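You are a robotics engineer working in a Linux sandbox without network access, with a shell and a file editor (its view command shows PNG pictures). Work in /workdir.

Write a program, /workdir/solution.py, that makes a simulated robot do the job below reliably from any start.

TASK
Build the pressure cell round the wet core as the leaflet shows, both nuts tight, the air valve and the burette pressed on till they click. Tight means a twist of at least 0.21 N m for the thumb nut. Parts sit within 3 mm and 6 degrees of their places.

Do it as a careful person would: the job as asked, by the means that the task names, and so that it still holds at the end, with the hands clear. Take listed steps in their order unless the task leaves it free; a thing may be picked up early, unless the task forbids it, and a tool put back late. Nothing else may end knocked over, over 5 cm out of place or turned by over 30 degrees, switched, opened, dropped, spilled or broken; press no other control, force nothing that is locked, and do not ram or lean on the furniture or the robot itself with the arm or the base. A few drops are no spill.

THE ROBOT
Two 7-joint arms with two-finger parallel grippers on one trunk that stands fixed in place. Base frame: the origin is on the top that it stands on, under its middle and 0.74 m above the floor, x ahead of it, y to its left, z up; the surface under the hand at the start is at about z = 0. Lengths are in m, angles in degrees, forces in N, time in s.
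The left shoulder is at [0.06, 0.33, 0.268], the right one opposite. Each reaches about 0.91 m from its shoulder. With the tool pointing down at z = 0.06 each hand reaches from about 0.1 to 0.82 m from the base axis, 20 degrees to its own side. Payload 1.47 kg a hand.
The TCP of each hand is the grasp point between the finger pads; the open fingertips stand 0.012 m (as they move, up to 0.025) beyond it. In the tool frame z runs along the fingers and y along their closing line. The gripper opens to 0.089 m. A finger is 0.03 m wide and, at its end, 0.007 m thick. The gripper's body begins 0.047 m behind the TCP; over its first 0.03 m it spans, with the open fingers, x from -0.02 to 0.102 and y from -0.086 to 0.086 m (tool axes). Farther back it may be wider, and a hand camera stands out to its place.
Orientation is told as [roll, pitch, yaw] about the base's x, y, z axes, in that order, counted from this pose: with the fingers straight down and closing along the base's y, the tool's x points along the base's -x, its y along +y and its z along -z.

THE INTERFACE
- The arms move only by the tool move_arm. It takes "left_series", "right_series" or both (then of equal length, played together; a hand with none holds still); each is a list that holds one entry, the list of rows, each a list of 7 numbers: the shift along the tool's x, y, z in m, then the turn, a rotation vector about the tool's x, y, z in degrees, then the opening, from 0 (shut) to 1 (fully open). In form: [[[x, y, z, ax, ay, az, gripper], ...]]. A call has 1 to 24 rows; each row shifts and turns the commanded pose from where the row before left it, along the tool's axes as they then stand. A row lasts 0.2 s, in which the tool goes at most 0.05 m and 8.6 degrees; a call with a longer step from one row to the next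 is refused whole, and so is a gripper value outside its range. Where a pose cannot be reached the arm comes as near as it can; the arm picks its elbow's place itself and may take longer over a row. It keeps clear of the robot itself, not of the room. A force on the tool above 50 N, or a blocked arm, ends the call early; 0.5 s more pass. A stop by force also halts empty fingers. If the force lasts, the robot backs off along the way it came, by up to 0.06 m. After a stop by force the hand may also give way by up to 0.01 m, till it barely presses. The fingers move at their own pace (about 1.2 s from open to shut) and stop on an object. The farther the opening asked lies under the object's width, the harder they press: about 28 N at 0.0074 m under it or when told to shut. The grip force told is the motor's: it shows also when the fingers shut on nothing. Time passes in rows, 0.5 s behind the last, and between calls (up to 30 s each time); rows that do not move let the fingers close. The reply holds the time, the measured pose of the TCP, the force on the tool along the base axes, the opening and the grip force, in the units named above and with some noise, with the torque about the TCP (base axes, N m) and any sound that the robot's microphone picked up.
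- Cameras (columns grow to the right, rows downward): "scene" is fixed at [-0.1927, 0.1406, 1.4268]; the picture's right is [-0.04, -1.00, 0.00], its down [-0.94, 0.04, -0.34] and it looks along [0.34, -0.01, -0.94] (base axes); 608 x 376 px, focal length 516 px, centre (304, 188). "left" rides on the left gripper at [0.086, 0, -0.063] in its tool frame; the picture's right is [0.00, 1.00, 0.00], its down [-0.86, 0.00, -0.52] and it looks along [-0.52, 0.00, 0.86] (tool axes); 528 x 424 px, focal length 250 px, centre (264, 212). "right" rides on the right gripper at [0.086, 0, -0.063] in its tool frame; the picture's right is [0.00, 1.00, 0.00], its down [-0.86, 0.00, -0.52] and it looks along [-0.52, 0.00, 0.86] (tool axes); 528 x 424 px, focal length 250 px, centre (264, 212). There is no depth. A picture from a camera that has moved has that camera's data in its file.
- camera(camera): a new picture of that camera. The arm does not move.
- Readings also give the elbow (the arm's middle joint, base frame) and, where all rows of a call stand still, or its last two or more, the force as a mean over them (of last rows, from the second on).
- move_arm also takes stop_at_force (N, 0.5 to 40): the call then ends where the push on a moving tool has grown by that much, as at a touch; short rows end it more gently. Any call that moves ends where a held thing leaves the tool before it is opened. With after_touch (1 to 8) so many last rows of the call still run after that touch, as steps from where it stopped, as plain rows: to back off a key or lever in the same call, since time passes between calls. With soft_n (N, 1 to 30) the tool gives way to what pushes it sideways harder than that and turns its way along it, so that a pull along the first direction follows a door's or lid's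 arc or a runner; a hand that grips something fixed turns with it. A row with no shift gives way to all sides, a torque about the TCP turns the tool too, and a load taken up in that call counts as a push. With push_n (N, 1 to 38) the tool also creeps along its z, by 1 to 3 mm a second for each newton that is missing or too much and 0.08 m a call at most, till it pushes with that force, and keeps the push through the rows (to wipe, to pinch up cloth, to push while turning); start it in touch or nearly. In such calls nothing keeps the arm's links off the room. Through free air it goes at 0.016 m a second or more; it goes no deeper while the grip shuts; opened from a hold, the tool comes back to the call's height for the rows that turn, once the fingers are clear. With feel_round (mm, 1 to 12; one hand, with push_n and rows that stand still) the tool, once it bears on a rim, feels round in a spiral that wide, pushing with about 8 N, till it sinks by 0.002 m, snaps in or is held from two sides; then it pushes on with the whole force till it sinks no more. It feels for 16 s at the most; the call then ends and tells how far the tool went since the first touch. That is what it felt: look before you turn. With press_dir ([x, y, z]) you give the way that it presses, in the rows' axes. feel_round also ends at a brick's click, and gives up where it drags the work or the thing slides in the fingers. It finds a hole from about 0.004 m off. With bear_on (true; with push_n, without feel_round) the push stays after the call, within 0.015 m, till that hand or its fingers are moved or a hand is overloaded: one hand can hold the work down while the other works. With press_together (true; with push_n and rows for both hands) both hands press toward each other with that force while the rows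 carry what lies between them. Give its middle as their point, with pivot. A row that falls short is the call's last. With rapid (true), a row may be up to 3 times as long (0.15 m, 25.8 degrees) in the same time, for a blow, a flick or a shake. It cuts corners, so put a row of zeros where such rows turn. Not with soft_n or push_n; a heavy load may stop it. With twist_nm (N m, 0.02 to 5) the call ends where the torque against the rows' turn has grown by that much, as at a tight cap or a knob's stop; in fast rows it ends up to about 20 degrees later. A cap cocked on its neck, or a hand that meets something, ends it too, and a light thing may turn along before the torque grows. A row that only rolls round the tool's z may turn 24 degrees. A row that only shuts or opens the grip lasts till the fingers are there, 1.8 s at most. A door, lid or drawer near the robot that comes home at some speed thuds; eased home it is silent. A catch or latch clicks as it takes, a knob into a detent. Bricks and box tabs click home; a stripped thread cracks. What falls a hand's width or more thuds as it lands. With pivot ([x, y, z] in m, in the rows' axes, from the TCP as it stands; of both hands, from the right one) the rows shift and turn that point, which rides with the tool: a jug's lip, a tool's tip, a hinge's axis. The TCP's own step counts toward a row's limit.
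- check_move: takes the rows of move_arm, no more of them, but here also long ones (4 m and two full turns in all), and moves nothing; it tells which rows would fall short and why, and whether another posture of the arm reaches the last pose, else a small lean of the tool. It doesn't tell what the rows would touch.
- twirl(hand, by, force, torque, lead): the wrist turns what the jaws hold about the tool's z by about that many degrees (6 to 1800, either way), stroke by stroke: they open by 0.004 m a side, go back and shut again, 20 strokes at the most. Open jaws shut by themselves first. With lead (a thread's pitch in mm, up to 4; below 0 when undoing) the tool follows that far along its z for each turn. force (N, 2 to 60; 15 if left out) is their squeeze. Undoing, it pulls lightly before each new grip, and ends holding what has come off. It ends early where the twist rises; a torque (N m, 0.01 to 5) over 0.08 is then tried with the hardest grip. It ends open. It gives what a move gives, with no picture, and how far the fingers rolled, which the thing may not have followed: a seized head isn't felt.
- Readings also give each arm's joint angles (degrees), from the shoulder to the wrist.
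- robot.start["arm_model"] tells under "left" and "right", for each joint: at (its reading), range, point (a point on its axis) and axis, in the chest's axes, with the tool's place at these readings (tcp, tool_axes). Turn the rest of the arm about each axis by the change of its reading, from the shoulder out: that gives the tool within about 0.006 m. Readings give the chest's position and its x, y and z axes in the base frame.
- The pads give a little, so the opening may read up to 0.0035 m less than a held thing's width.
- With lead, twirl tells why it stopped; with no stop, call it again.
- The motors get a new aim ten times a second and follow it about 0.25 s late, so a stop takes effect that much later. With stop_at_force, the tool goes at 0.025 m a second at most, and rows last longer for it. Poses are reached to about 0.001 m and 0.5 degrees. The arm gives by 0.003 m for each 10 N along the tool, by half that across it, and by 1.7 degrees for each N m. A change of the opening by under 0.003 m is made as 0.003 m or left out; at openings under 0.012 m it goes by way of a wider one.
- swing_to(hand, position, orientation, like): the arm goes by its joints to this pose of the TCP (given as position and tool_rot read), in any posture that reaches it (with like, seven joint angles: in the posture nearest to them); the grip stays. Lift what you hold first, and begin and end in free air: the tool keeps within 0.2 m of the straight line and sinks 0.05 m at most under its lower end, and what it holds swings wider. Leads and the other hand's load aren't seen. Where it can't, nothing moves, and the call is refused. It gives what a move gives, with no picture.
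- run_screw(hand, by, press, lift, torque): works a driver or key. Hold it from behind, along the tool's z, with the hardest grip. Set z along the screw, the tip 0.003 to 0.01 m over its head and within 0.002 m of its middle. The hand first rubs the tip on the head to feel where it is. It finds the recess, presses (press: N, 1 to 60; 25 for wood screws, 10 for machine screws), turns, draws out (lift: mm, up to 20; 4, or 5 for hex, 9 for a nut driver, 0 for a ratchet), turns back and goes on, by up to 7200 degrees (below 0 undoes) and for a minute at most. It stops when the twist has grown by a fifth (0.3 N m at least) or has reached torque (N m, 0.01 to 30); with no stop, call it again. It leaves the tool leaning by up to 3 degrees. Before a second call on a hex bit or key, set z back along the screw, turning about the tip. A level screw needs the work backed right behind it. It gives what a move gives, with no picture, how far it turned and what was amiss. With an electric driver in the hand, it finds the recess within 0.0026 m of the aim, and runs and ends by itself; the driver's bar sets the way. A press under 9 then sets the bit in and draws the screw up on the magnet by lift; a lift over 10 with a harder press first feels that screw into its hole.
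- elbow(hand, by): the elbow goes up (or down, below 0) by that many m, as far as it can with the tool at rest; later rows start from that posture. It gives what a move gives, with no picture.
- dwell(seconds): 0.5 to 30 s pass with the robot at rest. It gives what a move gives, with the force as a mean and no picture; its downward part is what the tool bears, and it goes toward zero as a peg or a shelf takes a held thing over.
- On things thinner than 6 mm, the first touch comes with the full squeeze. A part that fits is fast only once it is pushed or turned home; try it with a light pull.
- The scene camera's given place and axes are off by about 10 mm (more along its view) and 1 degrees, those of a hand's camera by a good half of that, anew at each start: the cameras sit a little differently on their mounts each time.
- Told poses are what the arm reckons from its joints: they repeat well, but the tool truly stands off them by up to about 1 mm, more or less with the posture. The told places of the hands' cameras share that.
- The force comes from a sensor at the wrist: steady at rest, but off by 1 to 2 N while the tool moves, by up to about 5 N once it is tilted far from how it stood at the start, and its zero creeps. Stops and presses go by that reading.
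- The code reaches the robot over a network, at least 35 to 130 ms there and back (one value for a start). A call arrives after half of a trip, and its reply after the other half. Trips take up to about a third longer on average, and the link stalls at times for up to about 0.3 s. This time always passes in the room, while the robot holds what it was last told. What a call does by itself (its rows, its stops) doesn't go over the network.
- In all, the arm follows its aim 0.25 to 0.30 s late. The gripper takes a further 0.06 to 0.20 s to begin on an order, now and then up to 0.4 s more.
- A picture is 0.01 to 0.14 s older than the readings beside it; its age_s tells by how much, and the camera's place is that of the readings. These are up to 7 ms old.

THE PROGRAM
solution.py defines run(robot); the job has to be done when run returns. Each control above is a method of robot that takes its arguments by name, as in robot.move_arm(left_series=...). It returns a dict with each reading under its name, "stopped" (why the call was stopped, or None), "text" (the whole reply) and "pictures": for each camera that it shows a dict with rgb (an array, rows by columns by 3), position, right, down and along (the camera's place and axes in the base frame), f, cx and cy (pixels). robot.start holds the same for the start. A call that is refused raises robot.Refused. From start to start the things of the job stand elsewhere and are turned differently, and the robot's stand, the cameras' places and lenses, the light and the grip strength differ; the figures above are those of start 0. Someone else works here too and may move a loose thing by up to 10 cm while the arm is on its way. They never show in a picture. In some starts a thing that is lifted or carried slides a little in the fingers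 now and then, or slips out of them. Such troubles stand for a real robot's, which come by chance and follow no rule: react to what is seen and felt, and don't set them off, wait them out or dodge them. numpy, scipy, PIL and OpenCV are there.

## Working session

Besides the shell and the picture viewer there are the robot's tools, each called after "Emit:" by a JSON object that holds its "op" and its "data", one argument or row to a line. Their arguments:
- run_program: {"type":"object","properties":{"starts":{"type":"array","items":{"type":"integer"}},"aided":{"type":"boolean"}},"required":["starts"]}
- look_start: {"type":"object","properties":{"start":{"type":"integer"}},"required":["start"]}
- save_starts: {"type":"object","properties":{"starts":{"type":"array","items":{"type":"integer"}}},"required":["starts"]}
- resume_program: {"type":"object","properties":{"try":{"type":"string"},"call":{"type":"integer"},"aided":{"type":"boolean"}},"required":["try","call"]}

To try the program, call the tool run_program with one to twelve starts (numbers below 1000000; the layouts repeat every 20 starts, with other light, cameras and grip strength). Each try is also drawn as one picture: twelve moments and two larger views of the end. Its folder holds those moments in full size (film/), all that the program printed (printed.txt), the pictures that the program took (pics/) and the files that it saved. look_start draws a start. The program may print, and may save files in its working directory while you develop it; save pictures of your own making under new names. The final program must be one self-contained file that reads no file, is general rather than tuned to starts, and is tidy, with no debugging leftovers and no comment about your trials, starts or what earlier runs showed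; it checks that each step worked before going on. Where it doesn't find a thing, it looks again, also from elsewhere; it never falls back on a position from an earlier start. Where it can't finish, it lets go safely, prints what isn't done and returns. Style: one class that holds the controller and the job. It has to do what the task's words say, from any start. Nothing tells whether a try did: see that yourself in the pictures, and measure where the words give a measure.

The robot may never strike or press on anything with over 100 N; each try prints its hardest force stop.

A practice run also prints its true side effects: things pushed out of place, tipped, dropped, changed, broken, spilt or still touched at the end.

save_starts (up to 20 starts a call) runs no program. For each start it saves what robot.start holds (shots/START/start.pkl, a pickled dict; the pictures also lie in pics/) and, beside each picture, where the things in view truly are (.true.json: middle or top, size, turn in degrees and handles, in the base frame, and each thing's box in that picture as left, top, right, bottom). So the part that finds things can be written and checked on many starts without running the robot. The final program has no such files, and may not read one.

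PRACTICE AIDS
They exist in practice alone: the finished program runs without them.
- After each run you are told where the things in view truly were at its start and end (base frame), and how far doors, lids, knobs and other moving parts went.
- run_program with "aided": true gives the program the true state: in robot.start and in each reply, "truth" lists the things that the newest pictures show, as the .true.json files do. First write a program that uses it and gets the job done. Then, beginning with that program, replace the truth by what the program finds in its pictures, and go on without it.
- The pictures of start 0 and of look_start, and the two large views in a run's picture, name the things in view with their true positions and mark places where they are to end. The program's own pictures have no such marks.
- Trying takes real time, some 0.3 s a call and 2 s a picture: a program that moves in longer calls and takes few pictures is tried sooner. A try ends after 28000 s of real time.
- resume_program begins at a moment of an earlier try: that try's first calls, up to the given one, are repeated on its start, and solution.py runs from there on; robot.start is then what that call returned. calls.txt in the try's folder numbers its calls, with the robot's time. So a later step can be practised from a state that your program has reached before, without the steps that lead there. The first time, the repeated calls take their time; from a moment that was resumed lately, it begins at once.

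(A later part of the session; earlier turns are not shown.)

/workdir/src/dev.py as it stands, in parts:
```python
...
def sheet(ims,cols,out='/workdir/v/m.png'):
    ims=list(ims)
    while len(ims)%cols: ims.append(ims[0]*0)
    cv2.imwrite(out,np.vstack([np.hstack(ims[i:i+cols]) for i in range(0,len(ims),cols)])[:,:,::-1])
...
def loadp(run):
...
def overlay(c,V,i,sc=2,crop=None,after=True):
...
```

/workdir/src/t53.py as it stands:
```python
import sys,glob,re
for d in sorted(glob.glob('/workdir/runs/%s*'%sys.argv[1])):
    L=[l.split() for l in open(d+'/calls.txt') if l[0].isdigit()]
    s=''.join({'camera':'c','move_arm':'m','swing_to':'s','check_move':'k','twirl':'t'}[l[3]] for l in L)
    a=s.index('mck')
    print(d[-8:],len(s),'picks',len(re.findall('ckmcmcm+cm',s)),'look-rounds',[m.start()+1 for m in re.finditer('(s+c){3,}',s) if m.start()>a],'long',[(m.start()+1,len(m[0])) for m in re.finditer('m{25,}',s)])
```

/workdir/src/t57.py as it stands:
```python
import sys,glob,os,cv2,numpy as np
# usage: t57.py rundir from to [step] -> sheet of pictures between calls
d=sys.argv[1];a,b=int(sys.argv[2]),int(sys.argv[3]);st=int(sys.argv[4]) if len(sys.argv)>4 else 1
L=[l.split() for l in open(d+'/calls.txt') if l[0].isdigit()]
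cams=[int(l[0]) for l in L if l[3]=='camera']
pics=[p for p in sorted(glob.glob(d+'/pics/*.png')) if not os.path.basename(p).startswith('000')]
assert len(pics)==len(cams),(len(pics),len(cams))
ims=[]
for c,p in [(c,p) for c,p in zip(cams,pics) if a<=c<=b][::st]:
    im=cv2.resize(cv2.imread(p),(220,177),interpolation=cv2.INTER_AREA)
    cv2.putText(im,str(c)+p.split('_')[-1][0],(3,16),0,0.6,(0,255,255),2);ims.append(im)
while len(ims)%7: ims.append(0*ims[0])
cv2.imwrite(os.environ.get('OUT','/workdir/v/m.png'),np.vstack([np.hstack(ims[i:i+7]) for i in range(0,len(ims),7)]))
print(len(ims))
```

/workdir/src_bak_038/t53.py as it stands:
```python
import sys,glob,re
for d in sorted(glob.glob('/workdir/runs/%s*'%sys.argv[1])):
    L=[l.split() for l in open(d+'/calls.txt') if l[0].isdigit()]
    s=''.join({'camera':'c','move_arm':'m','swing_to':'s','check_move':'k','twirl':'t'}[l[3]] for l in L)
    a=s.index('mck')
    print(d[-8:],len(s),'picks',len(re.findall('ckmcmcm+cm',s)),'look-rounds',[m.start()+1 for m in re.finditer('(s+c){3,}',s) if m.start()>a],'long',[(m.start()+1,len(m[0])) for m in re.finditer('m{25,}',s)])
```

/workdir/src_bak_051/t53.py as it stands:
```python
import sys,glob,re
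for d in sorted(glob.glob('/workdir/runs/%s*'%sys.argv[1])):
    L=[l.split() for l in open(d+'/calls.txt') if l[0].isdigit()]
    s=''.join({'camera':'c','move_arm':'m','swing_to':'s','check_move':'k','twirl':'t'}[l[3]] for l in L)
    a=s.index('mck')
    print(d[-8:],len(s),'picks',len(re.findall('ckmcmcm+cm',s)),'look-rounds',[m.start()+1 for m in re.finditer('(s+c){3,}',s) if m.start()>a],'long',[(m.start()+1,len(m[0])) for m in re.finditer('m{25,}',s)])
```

View /workdir/v/a.png

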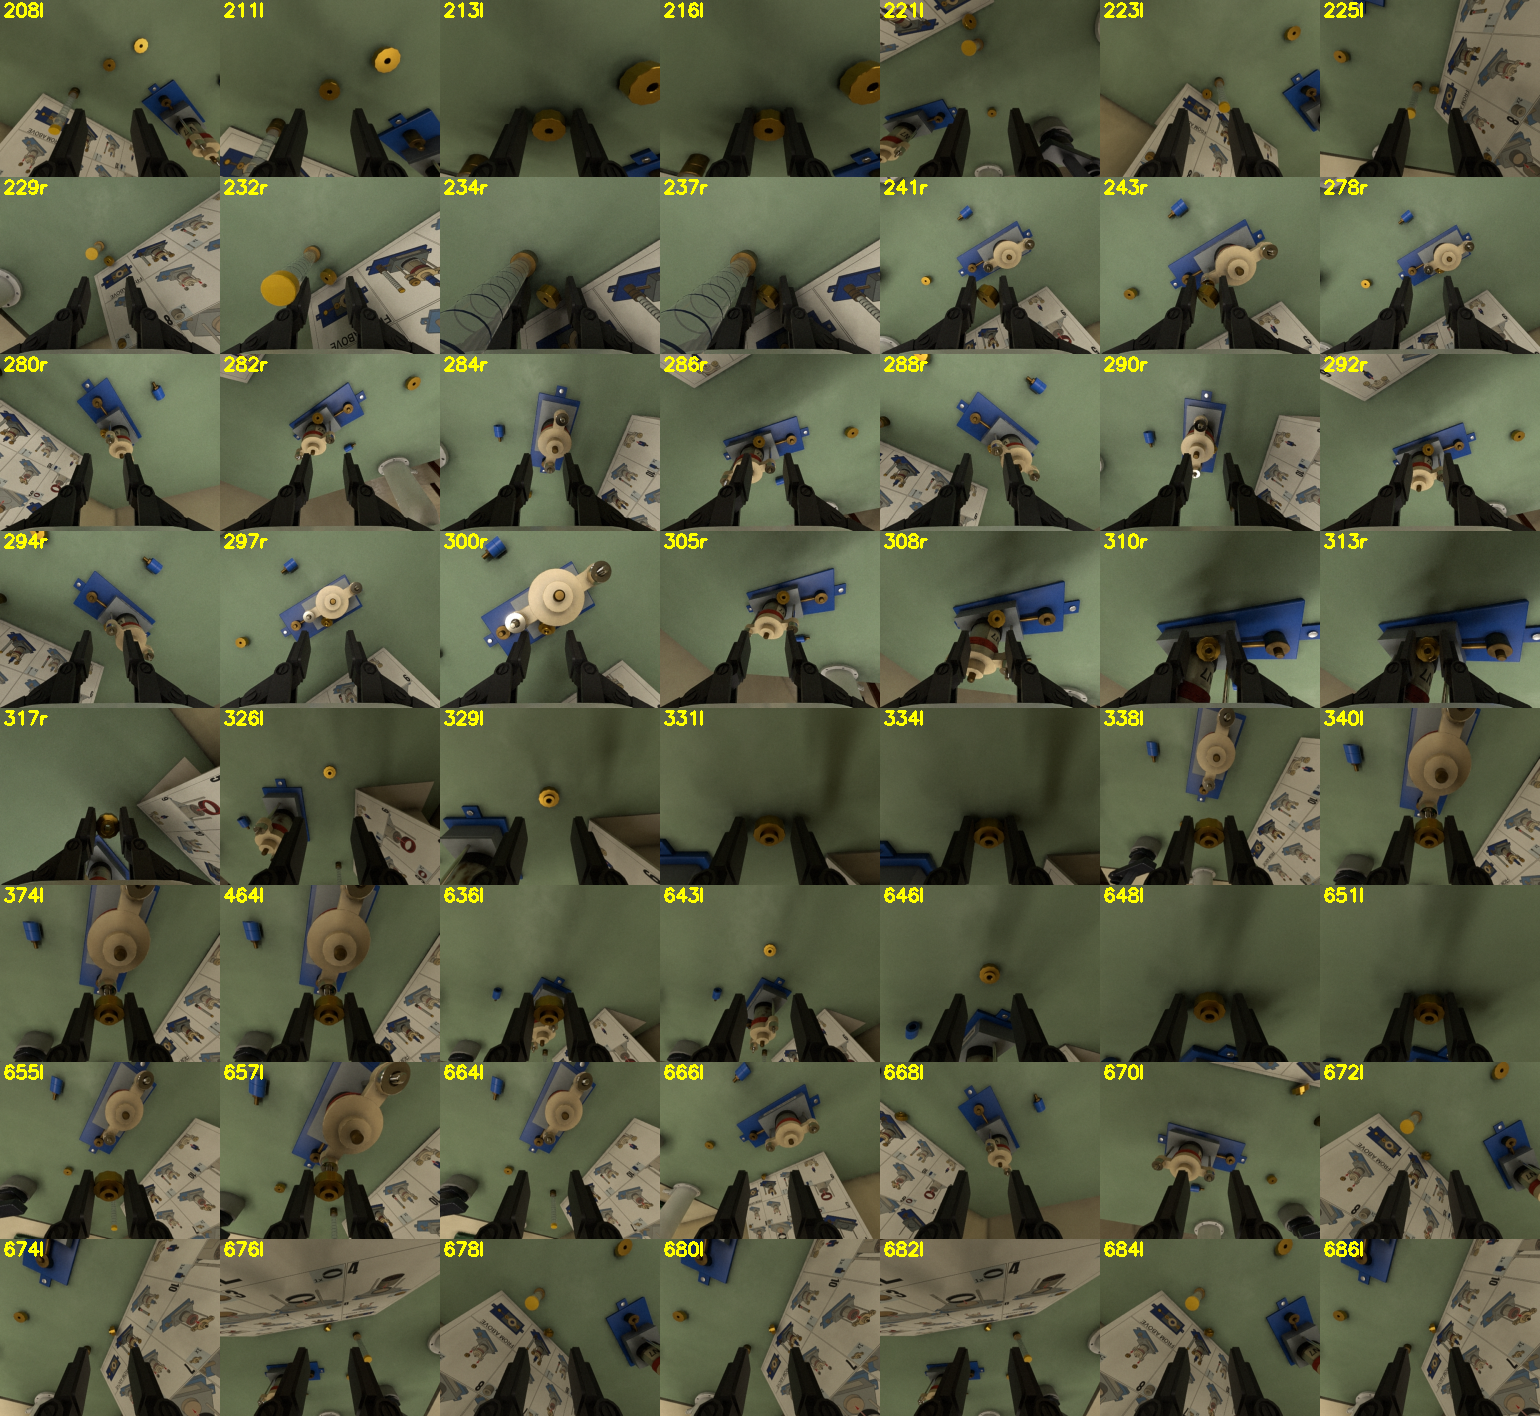

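View /workdir/v/b.png

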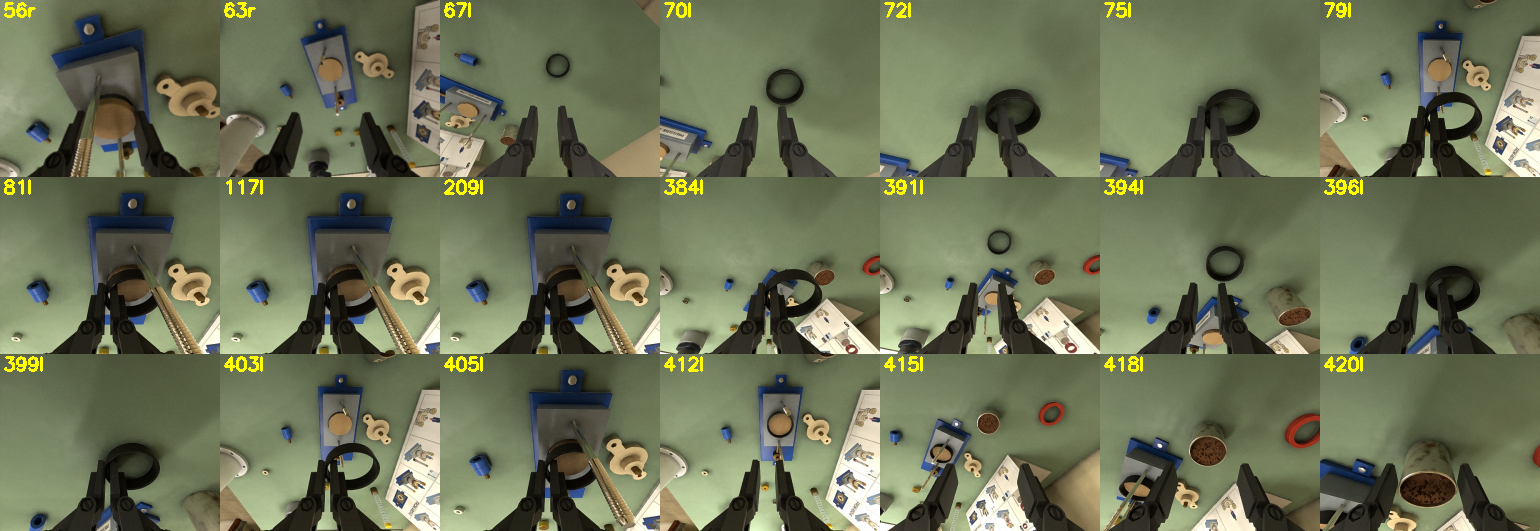

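```bash
cd /workdir; cat src/x_exp.py; cat src/show.sh; cat src/dev.py; cat src/ov.py; awk '{printf "%s", ($1%50==0?" ["$1"]":"") substr($4,1,1) (substr($4,1,2)=="ch"?"k":"")} END{print ""}' runs/054_start316/calls.txt | sed 's/ck/k/g' | fold -w 200; OUT=v/a.png python src/t57.py runs/054_start316 300 480; cd src; sh mk.sh x_dev.py
```

```text
import faulthandler;faulthandler.enable(open('fault.txt','w'))
def run(robot):
    robot=Spy(robot);now=robot.start;robot.start=pickle.load(open('/workdir/shots/260/start.pkl','rb'));c=CellBuilder(robot)
    sv=c.survey
    def survey(p):
        if c.reply is robot.start:
            c.reply=now
            for h in HANDS: c.arms[h].aim=c.tool(h);c.arms[h].opening=min(c.width(h),FULL_OPENING)
        sv(p)
    c.survey=survey
    try:
        c.learn_room();del c.survey;c.views=c.views[2:]
        p=[p for p in c.parts if p.kind is DISC][0]
        for q in c.parts:
            if q is not p: c.find_part('left',q,[])
        c.lose(p,pose(0.25,0.2),True)
        c.install(DISC,pose(0,0,0.03))
    except BaseException: say(traceback.format_exc())
    pickle.dump(PICS,open('pics.pkl','wb'))
cd /workdir/src; R=$(ls -d ../runs/$1* | tail -1); cat $R/trace.txt | grep -v "proud\|settle" | cut -c1-200 | head -${4:-110}; python - <<F
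from dev import *
c,V=loadp('$(basename $R)')
sheet([overlay(c,V,i,0.68) for i in range(${2:-0},min(len(V),${3:-20}))],4)
F
import pickle,numpy as np,cv2,sys,time,os
np.set_printoptions(precision=4,suppress=True,linewidth=170)
FILES='a_head d_init b_geom c_move e_plan f_see g_find h_job'.split()
exec(''.join(open(f'/workdir/src/{f}.py').read() for f in FILES if os.path.exists(f'/workdir/src/{f}.py')))
def load(run):
    LOG,TR,start=pickle.load(open(f'/workdir/runs/{run}/log.pkl','rb'))
    c=CellBuilder(SimpleNamespace(start=start));V=[]
    for n in ('scene','left','right'):
        v=c.make_view(n,start['pictures'][n]);v.tag='start';v.truth=start.get('truth');V.append(v)
    for h,tag,r,p,T in LOG:
        c.reply=r;v=c.make_view(h,p);v.tag=tag;v.truth=T;v.reply=r;V.append(v)
    return c,V,TR
def draw(c,v,bodies,sc=2,crop=None,col=(255,0,255)):
    im=cv2.resize(v.rgb,None,fx=sc,fy=sc,interpolation=cv2.INTER_CUBIC);eye=c.camera(v)[:3,3];U=[]
    for F,sh in bodies:
        le=(inverse(F)@c.camera(v))[:3,3];P,_=c.outline(sh,le,3*max(length(le),0.08)/v.f);P=carry(F,P)
        P=P[c.trace(eye,P-eye,list(bodies)+[f for f in v.fingers],-0.0003)[0]>=1];u=(c.project(v,P)[0]+0.5)*sc-0.5;U.append(u)
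        for p in u[(abs(u)<5000).all(1)]: cv2.circle(im,(int(round(p[0])),int(round(p[1]))),1 if sc>2 else 0,col,-1)
    if crop:
        m=(U[0].min(0)+U[0].max(0))/2 if len(U[0]) else (264*sc,212*sc);im=cv2.getRectSubPix(im,crop,(float(round(m[0]))+0.5,float(round(m[1]))+0.5))
    return im
def sheet(ims,cols,out='/workdir/v/m.png'):
    ims=list(ims)
    while len(ims)%cols: ims.append(ims[0]*0)
    cv2.imwrite(out,np.vstack([np.hstack(ims[i:i+cols]) for i in range(0,len(ims),cols)])[:,:,::-1])
def truth_parts(TR):
    out=[]
    for t in TR:
        for k in KINDS:
            if k.name==t['name']:
                x,y,z=t['centre'];h=max(s.middle[2]+s.half[2] for s in k.shape)
                P=pose(x,y,t['foot_top_z'][0],t['yaw']) if t['tilt']<45 else pose(x,y,z,t['yaw'],90)@pose(z=-h/2)
                out.append(SimpleNamespace(kind=k,shape=k.shape,pose=P))
    return out
def truth_leaflet(TR):
    L=[t for t in TR if t['name']=='leaflet'][0];return pose(*L['centre'][:2],0,L['yaw'])@pose(y=-0.095)@SHEET_LEAN
K={k.name:k for k in KINDS}
def loadp(run):
    import glob
    d=glob.glob(f'/workdir/runs/*{run}*')[-1] if not os.path.isdir(f'/workdir/runs/{run}') else f'/workdir/runs/{run}'
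    P=pickle.load(open(d+'/pics.pkl','rb'));s=int(d.split('start')[-1])%20
    c=CellBuilder(SimpleNamespace(start=pickle.load(open(f'/workdir/shots/{s}/start.pkl','rb'))));V=[]
    c.greens=dict.fromkeys(c.greens,0)
    for p in P:
        v=SimpleNamespace(**p);v.rgb=cv2.imdecode(p['jpg'],1);v.fingers=[(v.frame,c.finger_shape(min(v.width,FULL_OPENING)))];V.append(v)
    return c,V
def setto(c,v,state=None,paints=True):
    st=state or v
    c.arms[v.name].mount=v.mount if st.name!=v.name else st.mount;c.base=st.base;c.leaflet=st.leaflet
    if paints and not hasattr(v,'paints'): v.paints=c.paints(v.name,v.rgb)
    for p,(n,P,g,se) in zip(c.parts,st.parts): p.pose,p.grasp,p.seated=P,g,se
def overlay(c,V,i,sc=2,crop=None,after=True):
    v=V[i];setto(c,v,V[min(i+after,len(V)-1)],False);B=[]
    for p,(n,P,g,se) in zip(c.parts,v.parts):
        if p.grasp is not None: B.insert(0,(v.frame@p.grasp,p.shape))
        elif g is not None: B.insert(0,(v.frame@g,p.shape))
        elif p.pose is not None: B.append((p.pose,p.shape))
    if c.base is not None: B.append((c.base,BASE))
    im=draw(c,v,B,sc) if B else cv2.resize(v.rgb,None,fx=sc,fy=sc)
    if crop: im=np.ascontiguousarray(im[int(crop[1]*sc):int(crop[3]*sc),int(crop[0]*sc):int(crop[2]*sc)])
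    cv2.putText(im,f'{i} {v.name[0]} {v.ctx.split("/")[-1]}',(3,14),0,0.5,(255,255,0),1);return im
def state(run,n):
    st=pickle.load(open(f'/workdir/runs/{run}/state{n}.pkl' if run else n,'rb'));c=CellBuilder.__new__(CellBuilder)
    parts=[SimpleNamespace(**dict(dict(fallen=False,askew=False,reach=None)|p,kind=K[p['kind']],shape=K[p['kind']].shape,hold=K[p['kind']].hold)) for p in st.pop('parts')]
    vars(c).update(st,parts=parts,views=[]);return c
from dev import *
# ov.py run views cols scale [crop x0,y0,x1,y1 | c] [raw]
c,V=loadp(sys.argv[1]);I=[]
for t in sys.argv[2].split(','):
    a=t.split('-');I+=range(int(a[0]),min(int(a[-1])+1,len(V)))
crop=None if len(sys.argv)<6 or sys.argv[5]=='n' else (144,110,384,330) if sys.argv[5]=='c' else eval(sys.argv[5])
if len(sys.argv)>6:
    import dev;dev.draw=lambda c,v,B,sc:cv2.resize(v.rgb,None,fx=sc,fy=sc,interpolation=cv2.INTER_CUBIC)
sheet([overlay(c,V,i,float(sys.argv[4]),crop) for i in I],int(sys.argv[3]))
sscscssscscsscscscscscscscsscscscscscscsssmckmcmc [50]mmcmsskcmmmmsmckmcmcmmcmskcmcmmmmmmcsmckmcmcmmcmsk [100]cmcmmmmmmmmmmmcsmckmcmcmmcmskcmcmmmmmcsmckmcmcmmcm [150]skcmmmmsmckmcmcmmcmskcmcmmmmmmcsss
mckmcmcmmcmskcmc [200]mmmmmmmcsmckmcmcmmcmskcmcmmmmmmmmmmmcsssmckmcmcmmc [250]msskcmcmmmmmmmmmmmcsmckmcmcmmcmskcmcmmmmmmcsmckmcm [300]cmmcmskcmcmmmmmmcsmckmcmcmttmmsmckmcmcmttmmsmmtmms [350]mmtmmsmmtm
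msmmtmmsmmtmmsmmtmmsmckmcmcmmcmskcmmmmss [400]mckmcmcmmcmsskcmcmmmmmmmcscscsmckmcmcmmcmskcmcmmmm [450]mmmmmmmmmmmmmmmmmmmcmmmmmmmmcs
35
```

View /workdir/v/a.png

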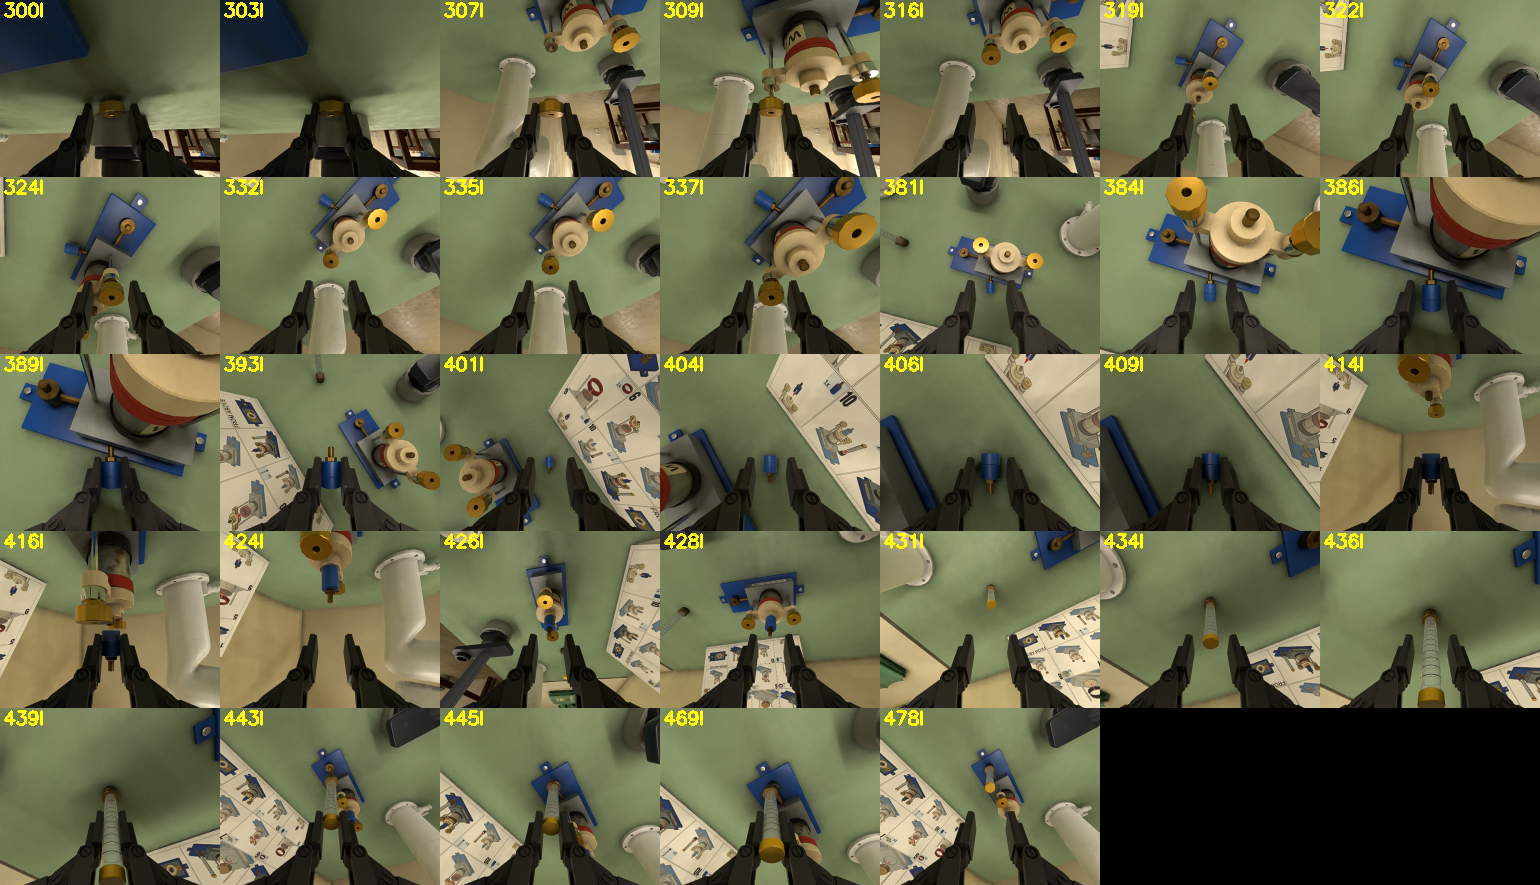

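Emit:
{"op": "run_program", "data": {
  "starts": [278,316]
}}

```text
start 278: the program ran to its end; ended at 930 s after 434 calls; force stops 0; side effects: none; picture: runs/055_start278/film.png
truly, at the start (base frame, m): porous disc middle [0.388, 0.414, 0.006], turned -11.0 degrees; seal sleeve middle [0.604, 0.294, 0.008], turned 143.0 degrees; wet core middle [0.28, 0.385, 0.025], turned -45.0 degrees; seal collar middle [0.516, 0.244, 0.007], turned -106.0 degrees; cell head middle [0.22, 0.27, 0.018], turned 61.0 degrees; spacer middle [0.075, -0.017, 0.005], turned -75.0 degrees; spacer middle [0.193, 0.01, 0.005], turned 119.0 degrees; air valve middle [0.431, 0.179, 0.011], turned -148.0 degrees; burette middle [0.247, -0.016, 0.064], turned 169.0 degrees; thumb nut middle [0.269, -0.213, 0.008], turned -180.0 degrees; thumb nut middle [0.156, 0.074, 0.008], turned -95.0 degrees; leaflet middle [0.527, -0.03, 0.133], turned -143.0 degrees
truly, at the end (base frame, m): seal sleeve middle [0.343, 0.18, 0.042], turned 101.0 degrees; wet core middle [0.343, 0.18, 0.066], turned -60.0 degrees; seal collar middle [0.342, 0.18, 0.089], turned -120.0 degrees; cell head middle [0.344, 0.18, 0.113], turned 45.0 degrees; spacer middle [0.31, 0.147, 0.112], turned 65.0 degrees; air valve middle [0.344, 0.18, 0.144], turned -19.0 degrees; burette middle [0.269, 0.106, 0.092], turned 147.0 degrees; thumb nut middle [0.376, 0.214, 0.125], turned 9.0 degrees; thumb nut middle [0.31, 0.147, 0.125], turned -37.0 degrees
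END cpu=67 wall=1473

start 316: the program ran to its end; ended at 952 s after 477 calls; force stops 0; side effects: none; picture: runs/055_start316/film.png
truly, at the start (base frame, m): porous disc middle [0.129, 0.516, 0.006], turned -167.0 degrees; seal sleeve middle [0.351, 0.389, 0.008], turned 86.0 degrees; wet core middle [0.315, 0.232, 0.025], turned 152.0 degrees; seal collar middle [0.112, 0.231, 0.007], turned 66.0 degrees; cell head middle [0.091, 0.087, 0.018], turned -82.0 degrees; spacer middle [0.02, 0.208, 0.005], turned -63.0 degrees; spacer middle [0.365, 0.086, 0.005], turned -95.0 degrees; air valve middle [0.277, 0.109, 0.011], turned 7.0 degrees; burette middle [0.234, -0.173, 0.064], turned 155.0 degrees; thumb nut middle [0.312, -0.002, 0.008], turned 169.0 degrees; thumb nut middle [0.091, -0.007, 0.008], turned 99.0 degrees; leaflet middle [0.521, 0.003, 0.133], turned -87.0 degrees
truly, at the end (base frame, m): seal sleeve middle [0.216, 0.12, 0.042], turned 26.0 degrees; wet core middle [0.216, 0.119, 0.066], turned 137.0 degrees; seal collar middle [0.217, 0.119, 0.089], turned 28.0 degrees; cell head middle [0.216, 0.12, 0.113], turned -90.0 degrees; spacer middle [0.216, 0.168, 0.112], turned -39.0 degrees; spacer middle [0.215, 0.072, 0.112], turned -123.0 degrees; air valve middle [0.216, 0.12, 0.144], turned -64.0 degrees; burette middle [0.215, 0.015, 0.092], turned -110.0 degrees; thumb nut middle [0.215, 0.073, 0.125], turned -88.0 degrees; thumb nut middle [0.215, 0.167, 0.125], turned -106.0 degrees
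END cpu=55 wall=1540
```

```bash
cd /workdir; cp src/old/solution_051.py solution.py; python src/t53.py 055 | cut -c1-200; grep -v "proud\|settle" runs/055_start278/trace.txt | grep -n "burette\|> install\|plan\|lose" | cut -c1-190 | head -70
```

```text
start278 434 picks 12 look-rounds [251, 346] long [(177, 25)]
start316 475 picks 14 look-rounds [] long []
8: > install (porous disc,P[0.   0.   0.03]/0) t=61 #39 w=93
16:     search ['burette'] 19 (0.4751,P[ 0.2445 -0.016   0.    ]/0) 
21:   plan (porous disc,P[0.3433 0.1803 0.03  ]/0,0) = (left,S(330,0,0),[-15 -23   0 144   0  59 135])
43: > install (seal sleeve,P[0.    0.    0.034]/0) t=103 #63 w=158
45:   plan (seal sleeve,P[0.3433 0.1803 0.034 ]/0,0) = (left,S(270,0,0),[  4  11   0 108   0  61  94])
67: > install (wet core,P[0.    0.    0.041]/0) t=131 #87 w=204
69:   plan (wet core,P[0.3433 0.1803 0.041 ]/0,0) = (left,S(240,0,0),[-15 -52   0 159   0  73  45])
91: > install (seal collar,P[0.     0.     0.0825]/0) t=159 #110 w=246
93:   plan (seal collar,P[0.3433 0.1803 0.0825]/0,0) = (left,S(255,0,0),[ 11  -4   0 125   0  59  86])
115: > install (cell head,P[0.    0.    0.096]/0) t=184 #134 w=288
117:   plan (cell head,P[0.3433 0.1803 0.096 ]/0,0) = (right,S(180,-15,0),[70 36  0 70 14 79 67])
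139: > install (spacer,P[0.0475 0.     0.108 ]/0) t=216 #159 w=341
141:   plan (spacer,P[0.3095 0.147  0.108 ]/0,0) = (right,S(285,-15,0),[ 73  -9   0 130  -8  72 -28])
167: > install (spacer,P[-0.0475  0.      0.108 ]/0) t=265 #202 w=423
169:   plan (spacer,P[0.3771 0.2137 0.108 ]/0,0) = (right,S(165,-30,0),[ 68 -28   0 152  33  64  66])
191: > install (thumb nut,P[0.0475 0.     0.124 ]/0) t=293 #226 w=471
193:   plan (thumb nut,P[0.3095 0.147  0.124 ]/0,0) = (right,S(165,0,0),[ 77  -8   0 131   0  57  92])
196:       lose (burette,P[ 0.2445 -0.016   0.    ]/0) = None
216: > install (thumb nut,P[-0.0475  0.      0.124 ]/0) t=318 #250 w=512
218:     search ['burette'] 1 (0.06018,P[0.3867 0.053  0.    ]/0) 
219:     search ['burette'] 2 (0.06937,P[ 0.2699 -0.2118  0.    ]/0) 
220:     search ['burette'] 3 (0.05712,P[0.3826 0.0539 0.    ]/0) 
221:     search ['burette'] 4 (0.03949,P[0.3859 0.0545 0.    ]/0) 
222:   plan (thumb nut,P[0.3771 0.2137 0.124 ]/0,0) = (left,S(165,0,0),[69 23  0 92  0 65 54])
291: > install (air valve,P[0.    0.    0.122]/0) t=784 #345 w=1216
293:     search ['burette'] 7 (0.5199,P[ 0.3149 -0.0584  0.013 ]/90) 
294:     search ['burette'] 7 (0.5312,P[ 0.315  -0.0582  0.0155]/88) askew
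295:     search ['burette'] 8 (0.5046,P[ 0.3151 -0.0584  0.013 ]/90) 
296:     search ['burette'] 8 (0.5614,P[ 0.3151 -0.0585  0.0147]/88) askew
297:     search ['burette'] 9 (0.5632,P[ 0.3153 -0.0584  0.013 ]/90) 
298:     search ['burette'] 9 (0.5861,P[ 0.3153 -0.0584  0.0145]/88) askew
299:     search ['burette'] 10 (0.57,P[ 0.3157 -0.0581  0.013 ]/90) 
300:     search ['burette'] 10 (0.613,P[ 0.3156 -0.0581  0.0147]/89) askew
301:   plan (air valve,P[0.3433 0.1803 0.122 ]/0,0) = (left,S(w0.045,low0.0085,90,45,0),[ 34  23   0  95 -18 104 158])
317:   plan (air valve,P[0.3433 0.1803 0.122 ]/0,0) = (right,S(0,25,0),[ 61  50   0  55 -24  65  69])
344: > install (burette,P[0.106 0.    0.028]/0) t=889 #404 w=1402
345:   > find_parts (left,(burette)) t=889 #404 w=1402
346:   plan (burette,P[0.2678 0.1059 0.028 ]/0,0) = (left,S(0,40,0),[  28   -1    0  129   45   65 -121])
347:   > pick (left,burette,S(0,40,0),[  28   -1    0  129   45   65 -121]) t=889 #404 w=1402
348:     > approach (left,burette,S(0,40,0),[  28   -1    0  129   45   65 -121]) t=889 #404 w=1402
349:       measure (burette,(view106)) P[ 0.3164 -0.0573  0.013 ]/90 0.8134
350:       measure (burette,(view106,view107)) P[ 0.3154 -0.058   0.013 ]/90 0.9113
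352:       measure (burette,(view107,view108)) P[ 0.315  -0.0582  0.013 ]/90 0.8768
355:     measure (burette,(view109)) P[ 0.3152 -0.0584  0.013 ]/90 0.8827
357:   > deliver (left,burette,P[0.2678 0.1059 0.028 ]/0) t=908 #417 w=1432
358:     > insert (left,burette,P[0.2678 0.1059 0.028 ]/0) t=912 #420 w=1440
369:     > inspect (left,burette,P[0.2691 0.1067 0.0268]/0) t=926 #431 w=1467
371:       measure (burette,(view112)) P[0.2688 0.1055 0.0268]/0 0.774
```

```bash
cd /workdir; awk '/> install \(burette/{f=1} f' runs/055_start316/trace.txt | cut -c1-230 | head -70
```

```text
 > install (burette,P[0.106 0.    0.028]/0) t=916 #447 w=1479
   > find_parts (left,(burette)) t=916 #447 w=1479
   plan (burette,P[0.215  0.0145 0.028 ]/0,0) = (left,S(330,0,0),[  71   11    0   97    0   71 -139])
   > pick (left,burette,S(330,0,0),[  71   11    0   97    0   71 -139]) t=916 #447 w=1480
     > approach (left,burette,S(330,0,0),[  71   11    0   97    0   71 -139]) t=916 #447 w=1480
       measure (burette,(view113)) P[ 0.2343 -0.1729  0.    ]/0 0.8889
       measure (burette,(view113,view114)) P[ 0.2342 -0.1733  0.    ]/0 0.8841
       #454 move_arm {'stop_at_force': 8} [0.2341, -0.1725, 0.093] [0.1, 0.0, -30.1] w 0.0397 F [0.2, 0.1, 0.3] M [-0.01, 0.02, 0.0] {}
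       measure (burette,(view114,view115)) P[ 0.2339 -0.1734  0.    ]/0 0.8768
       #456 move_arm {'stop_at_force': 8} [0.234, -0.1729, 0.0933] [0.1, -0.1, -30.1] w 0.0397 F [0.4, 0.1, 0.3] M [-0.01, 0.04, 0.0] {}
     < approach True
     measure (burette,(view116)) P[ 0.234  -0.1733  0.    ]/0 0.8182
   < pick True
   > deliver (left,burette,P[0.215  0.0145 0.028 ]/0) t=931 #459 w=1501
     > insert (left,burette,P[0.215  0.0145 0.028 ]/0) t=933 #461 w=1506
       load view117 shift [-0.18  0.1   0.  ] turn [ 0. -0. -0.]
       load view118 shift [-0.09  0.03  0.  ] turn [-0.  0. -0.]
       base fit [-0.7   0.7   0.26] 0.16 share 0.95
       settle (left,P[0.2142 0.0148 0.1346]/0) = P[-0.0001  0.0001 -0.0007]/0
       #468 move_arm {'stop_at_force': 10} [0.2146, 0.0146, 0.1226] [0.1, 0.0, 59.9] w 0.0167 F [0.4, 0.2, 1.4] M [0.01, 0.03, 0.0] {'stopped': 'stopped in row 12 (left hand): the force on t'}
       proud 1.0 side [ 0.29 -0.37]
       proud 1.0 side [ 0.29 -0.37]
       > press_home (left,P[0.2146 0.0152 0.0283]/0) t=942 #468 w=1524
         #469 move_arm {'stop_at_force': 14} [0.2146, 0.0141, 0.1226] [0.1, 0.0, 59.9] w 0.0167 F [0.7, 0.3, 1.1] M [-0.03, 0.09, 0.0] {'stopped': 'stopped in row 5 (left hand): the force on th'}
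         proud 1.0 side [ 0.29 -0.87]
         #470 move_arm {'stop_at_force': 20} [0.2149, 0.0145, 0.1214] [0.1, 0.0, 59.9] w 0.0167 F [1.6, -0.6, -1.9] M [-0.17, -0.04, -0.03] {'stopped': 'stopped in row 6 (left hand): the force on th', 'heard': 'snap'}
         #471 move_arm {'stop_at_force': 20} [0.2149, 0.0145, 0.1214] [0.1, 0.0, 59.9] w 0.0167 F [0.4, 0.7, 1.2] M [-0.03, 0.04, -0.01] {'stopped': 'stopped in row 6 (left hand): the force on th'}
       < press_home True
     < insert P[0.2146 0.0152 0.0283]/0
     > release (left,P[0.2146 0.0152 0.0283]/0) t=947 #471 w=1533
     > inspect (left,burette,P[0.2146 0.0152 0.0283]/0) t=950 #473 w=1536
       match 0.65
       measure (burette,(view119)) P[0.2151 0.015  0.0283]/0 0.8689
 > stand_back () t=950 #474 w=1537
```

```bash
cd /workdir; grep -v "proud\|settle" runs/055_start278/trace.txt | sed -n 139,198p | cut -c1-200; cd src; python - <<'E'
from dev import *
c,V=loadp('055_start278')
I=[i for i,v in enumerate(V) if 158<=v.call<=233]
print(I,[V[i].call for i in I])
sheet([overlay(c,V,i,0.6) for i in I],5)
E
```

```text
 > install (spacer,P[0.0475 0.     0.108 ]/0) t=216 #159 w=341
   > find_parts (left,(spacer,spacer)) t=216 #159 w=341
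   plan (spacer,P[0.3095 0.147  0.108 ]/0,0) = (right,S(285,-15,0),[ 73  -9   0 130  -8  72 -28])
   > pick (right,spacer,S(285,-15,0),[ 73  -9   0 130  -8  72 -28]) t=216 #159 w=342
     > approach (right,spacer,S(285,-15,0),[ 73  -9   0 130  -8  72 -28]) t=216 #159 w=342
       measure (spacer,(view52)) P[0.1928 0.0103 0.    ]/0 0.875
       measure (spacer,(view52,view53)) P[0.1933 0.0098 0.    ]/0 0.8592
       #166 move_arm {'stop_at_force': 8} [0.1943, 0.0052, 0.0297] [0.0, -14.9, -75.0] w 0.0336 F [-0.3, 0.2, -0.1] M [-0.02, -0.07, 0.01] {}
       measure (spacer,(view53,view54)) P[0.1933 0.0086 0.    ]/0 0.8125
       #168 move_arm {'stop_at_force': 8} [0.1944, 0.0038, 0.0301] [0.0, -14.9, -75.0] w 0.0339 F [-0.3, 0.1, -0.3] M [-0.02, -0.06, 0.02] {}
     < approach True
     measure (spacer,(view55)) P[0.1932 0.0087 0.    ]/0 0.7241
   < pick True
   > deliver (right,spacer,P[0.3095 0.147  0.108 ]/0) t=231 #171 w=364
     > insert (right,spacer,P[0.3095 0.147  0.108 ]/0) t=233 #173 w=369
       load view56 shift [ 0.54 -0.06 -0.  ] turn [0. 0. 0.]
       load view57 shift [-0.01  0.    0.  ] turn [-0. -0. -0.]
       base fit [-0.25  0.03 -0.03] 0.08 share 0.87
       #180 move_arm {'stop_at_force': 4} [0.3049, 0.1428, 0.155] [0.0, -14.8, -135.4] w 0.0189 F [-0.7, -0.5, 0.1] M [0.0, -0.04, 0.01] {'stopped': 'stopped in row 5 (right hand): the force on t'}
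       #184 move_arm {'stop_at_force': 4} [0.3059, 0.1431, 0.1559] [0.0, -14.8, -135.4] w 0.0189 F [-0.7, -0.3, 0.1] M [0.02, -0.05, 0.0] {'stopped': 'stopped in row 6 (right hand): the force on t'}
       #189 move_arm {'stop_at_force': 4} [0.3066, 0.1441, 0.1566] [0.0, -14.7, -135.4] w 0.0189 F [-0.5, -0.4, 0.2] M [0.02, -0.04, 0.0] {'stopped': 'stopped in row 6 (right hand): the force on t'}
       #194 move_arm {'stop_at_force': 4} [0.3046, 0.1435, 0.1553] [0.0, -14.8, -135.4] w 0.0189 F [-0.6, -0.6, -0.1] M [-0.01, -0.01, 0.01] {'stopped': 'stopped in row 6 (right hand): the force on t'
       #199 move_arm {'stop_at_force': 4} [0.3041, 0.1431, 0.1378] [0.0, -14.7, -135.4] w 0.0189 F [-0.6, -0.6, 0.2] M [0.03, -0.06, 0.0] {'stopped': 'stopped in row 17 (right hand): the force on '}
     < insert P[0.3093 0.1469 0.108 ]/0
     > release (right,P[0.3093 0.1469 0.108 ]/0) t=263 #199 w=419
     > inspect (right,spacer,P[0.3093 0.1469 0.108 ]/0) t=265 #201 w=421
       match 0.88
       measure (spacer,(view58)) P[0.3089 0.1479 0.108 ]/0 0.8361
 > install (spacer,P[-0.0475  0.      0.108 ]/0) t=265 #202 w=423
   > find_parts (left,(spacer)) t=265 #202 w=423
   plan (spacer,P[0.3771 0.2137 0.108 ]/0,0) = (right,S(165,-30,0),[ 68 -28   0 152  33  64  66])
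   > pick (right,spacer,S(165,-30,0),[ 68 -28   0 152  33  64  66]) t=265 #202 w=424
     > approach (right,spacer,S(165,-30,0),[ 68 -28   0 152  33  64  66]) t=265 #202 w=424
       measure (spacer,(view59)) P[ 0.0744 -0.0169  0.    ]/0 0.5863
       measure (spacer,(view59,view60)) P[ 0.0737 -0.0168  0.    ]/0 0.6533
       #209 move_arm {'stop_at_force': 8} [0.0758, -0.017, 0.0311] [-0.1, -30.0, 165.0] w 0.0336 F [-0.4, -0.2, -0.3] M [0.04, -0.03, -0.03] {}
       measure (spacer,(view60,view61)) P[ 0.0734 -0.0168  0.    ]/0 0.7368
       #211 move_arm {'stop_at_force': 8} [0.0757, -0.0172, 0.031] [-0.1, -30.0, 164.9] w 0.0336 F [-0.3, -0.4, -0.3] M [0.06, -0.01, -0.04] {}
     < approach True
     measure (spacer,(view62)) P[ 0.0734 -0.0164  0.    ]/0 0.5833
   < pick True
   > deliver (right,spacer,P[0.3771 0.2137 0.108 ]/0) t=279 #214 w=442
     > insert (right,spacer,P[0.3771 0.2137 0.108 ]/0) t=282 #216 w=448
       load view63 shift [-0.46  0.1  -0.  ] turn [ 0. -0. -0.]
       load view64 shift [ 0.08 -0.03 -0.  ] turn [ 0. -0. -0.]
       base fit [-1.03  0.92 -0.47] 0.00 share 0.37
       #223 move_arm {'stop_at_force': 4} [0.3749, 0.2119, 0.1389] [-0.2, -29.9, 74.4] w 0.0183 F [-0.6, -0.3, 0.8] M [0.02, -0.09, -0.03] {'stopped': 'stopped in row 18 (right hand): the force on '}
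     < insert P[0.3761 0.2146 0.1075]/0
     > release (right,P[0.3761 0.2146 0.1075]/0) t=291 #223 w=466
     > inspect (right,spacer,P[0.3761 0.2146 0.1075]/0) t=293 #225 w=470
       match 0.85
       measure (spacer,(view65)) P[0.3743 0.2132 0.1075]/0 0.7885
 > install (thumb nut,P[0.0475 0.     0.124 ]/0) t=293 #226 w=471
   > find_parts (left,(thumb nut,thumb nut)) t=293 #226 w=471
   plan (thumb nut,P[0.3095 0.147  0.124 ]/0,0) = (right,S(165,0,0),[ 77  -8   0 131   0  57  92])
   > pick (right,thumb nut,S(165,0,0),[ 77  -8   0 131   0  57  92]) t=293 #226 w=472
     > approach (right,thumb nut,S(165,0,0),[ 77  -8   0 131   0  57  92]) t=293 #226 w=472
       lose (burette,P[ 0.2445 -0.016   0.    ]/0) = None
       measure (thumb nut,(view66)) P[0.1548 0.0737 0.    ]/0 0.8214
       measure (thumb nut,(view66,view67)) P[0.1549 0.0737 0.    ]/0 0.9157
[51, 52, 53, 54, 55, 56, 57, 58, 59, 60, 61, 62, 63, 64, 65, 66, 67] [159, 162, 165, 167, 170, 174, 176, 202, 205, 208, 210, 213, 217, 219, 226, 229, 232]
```

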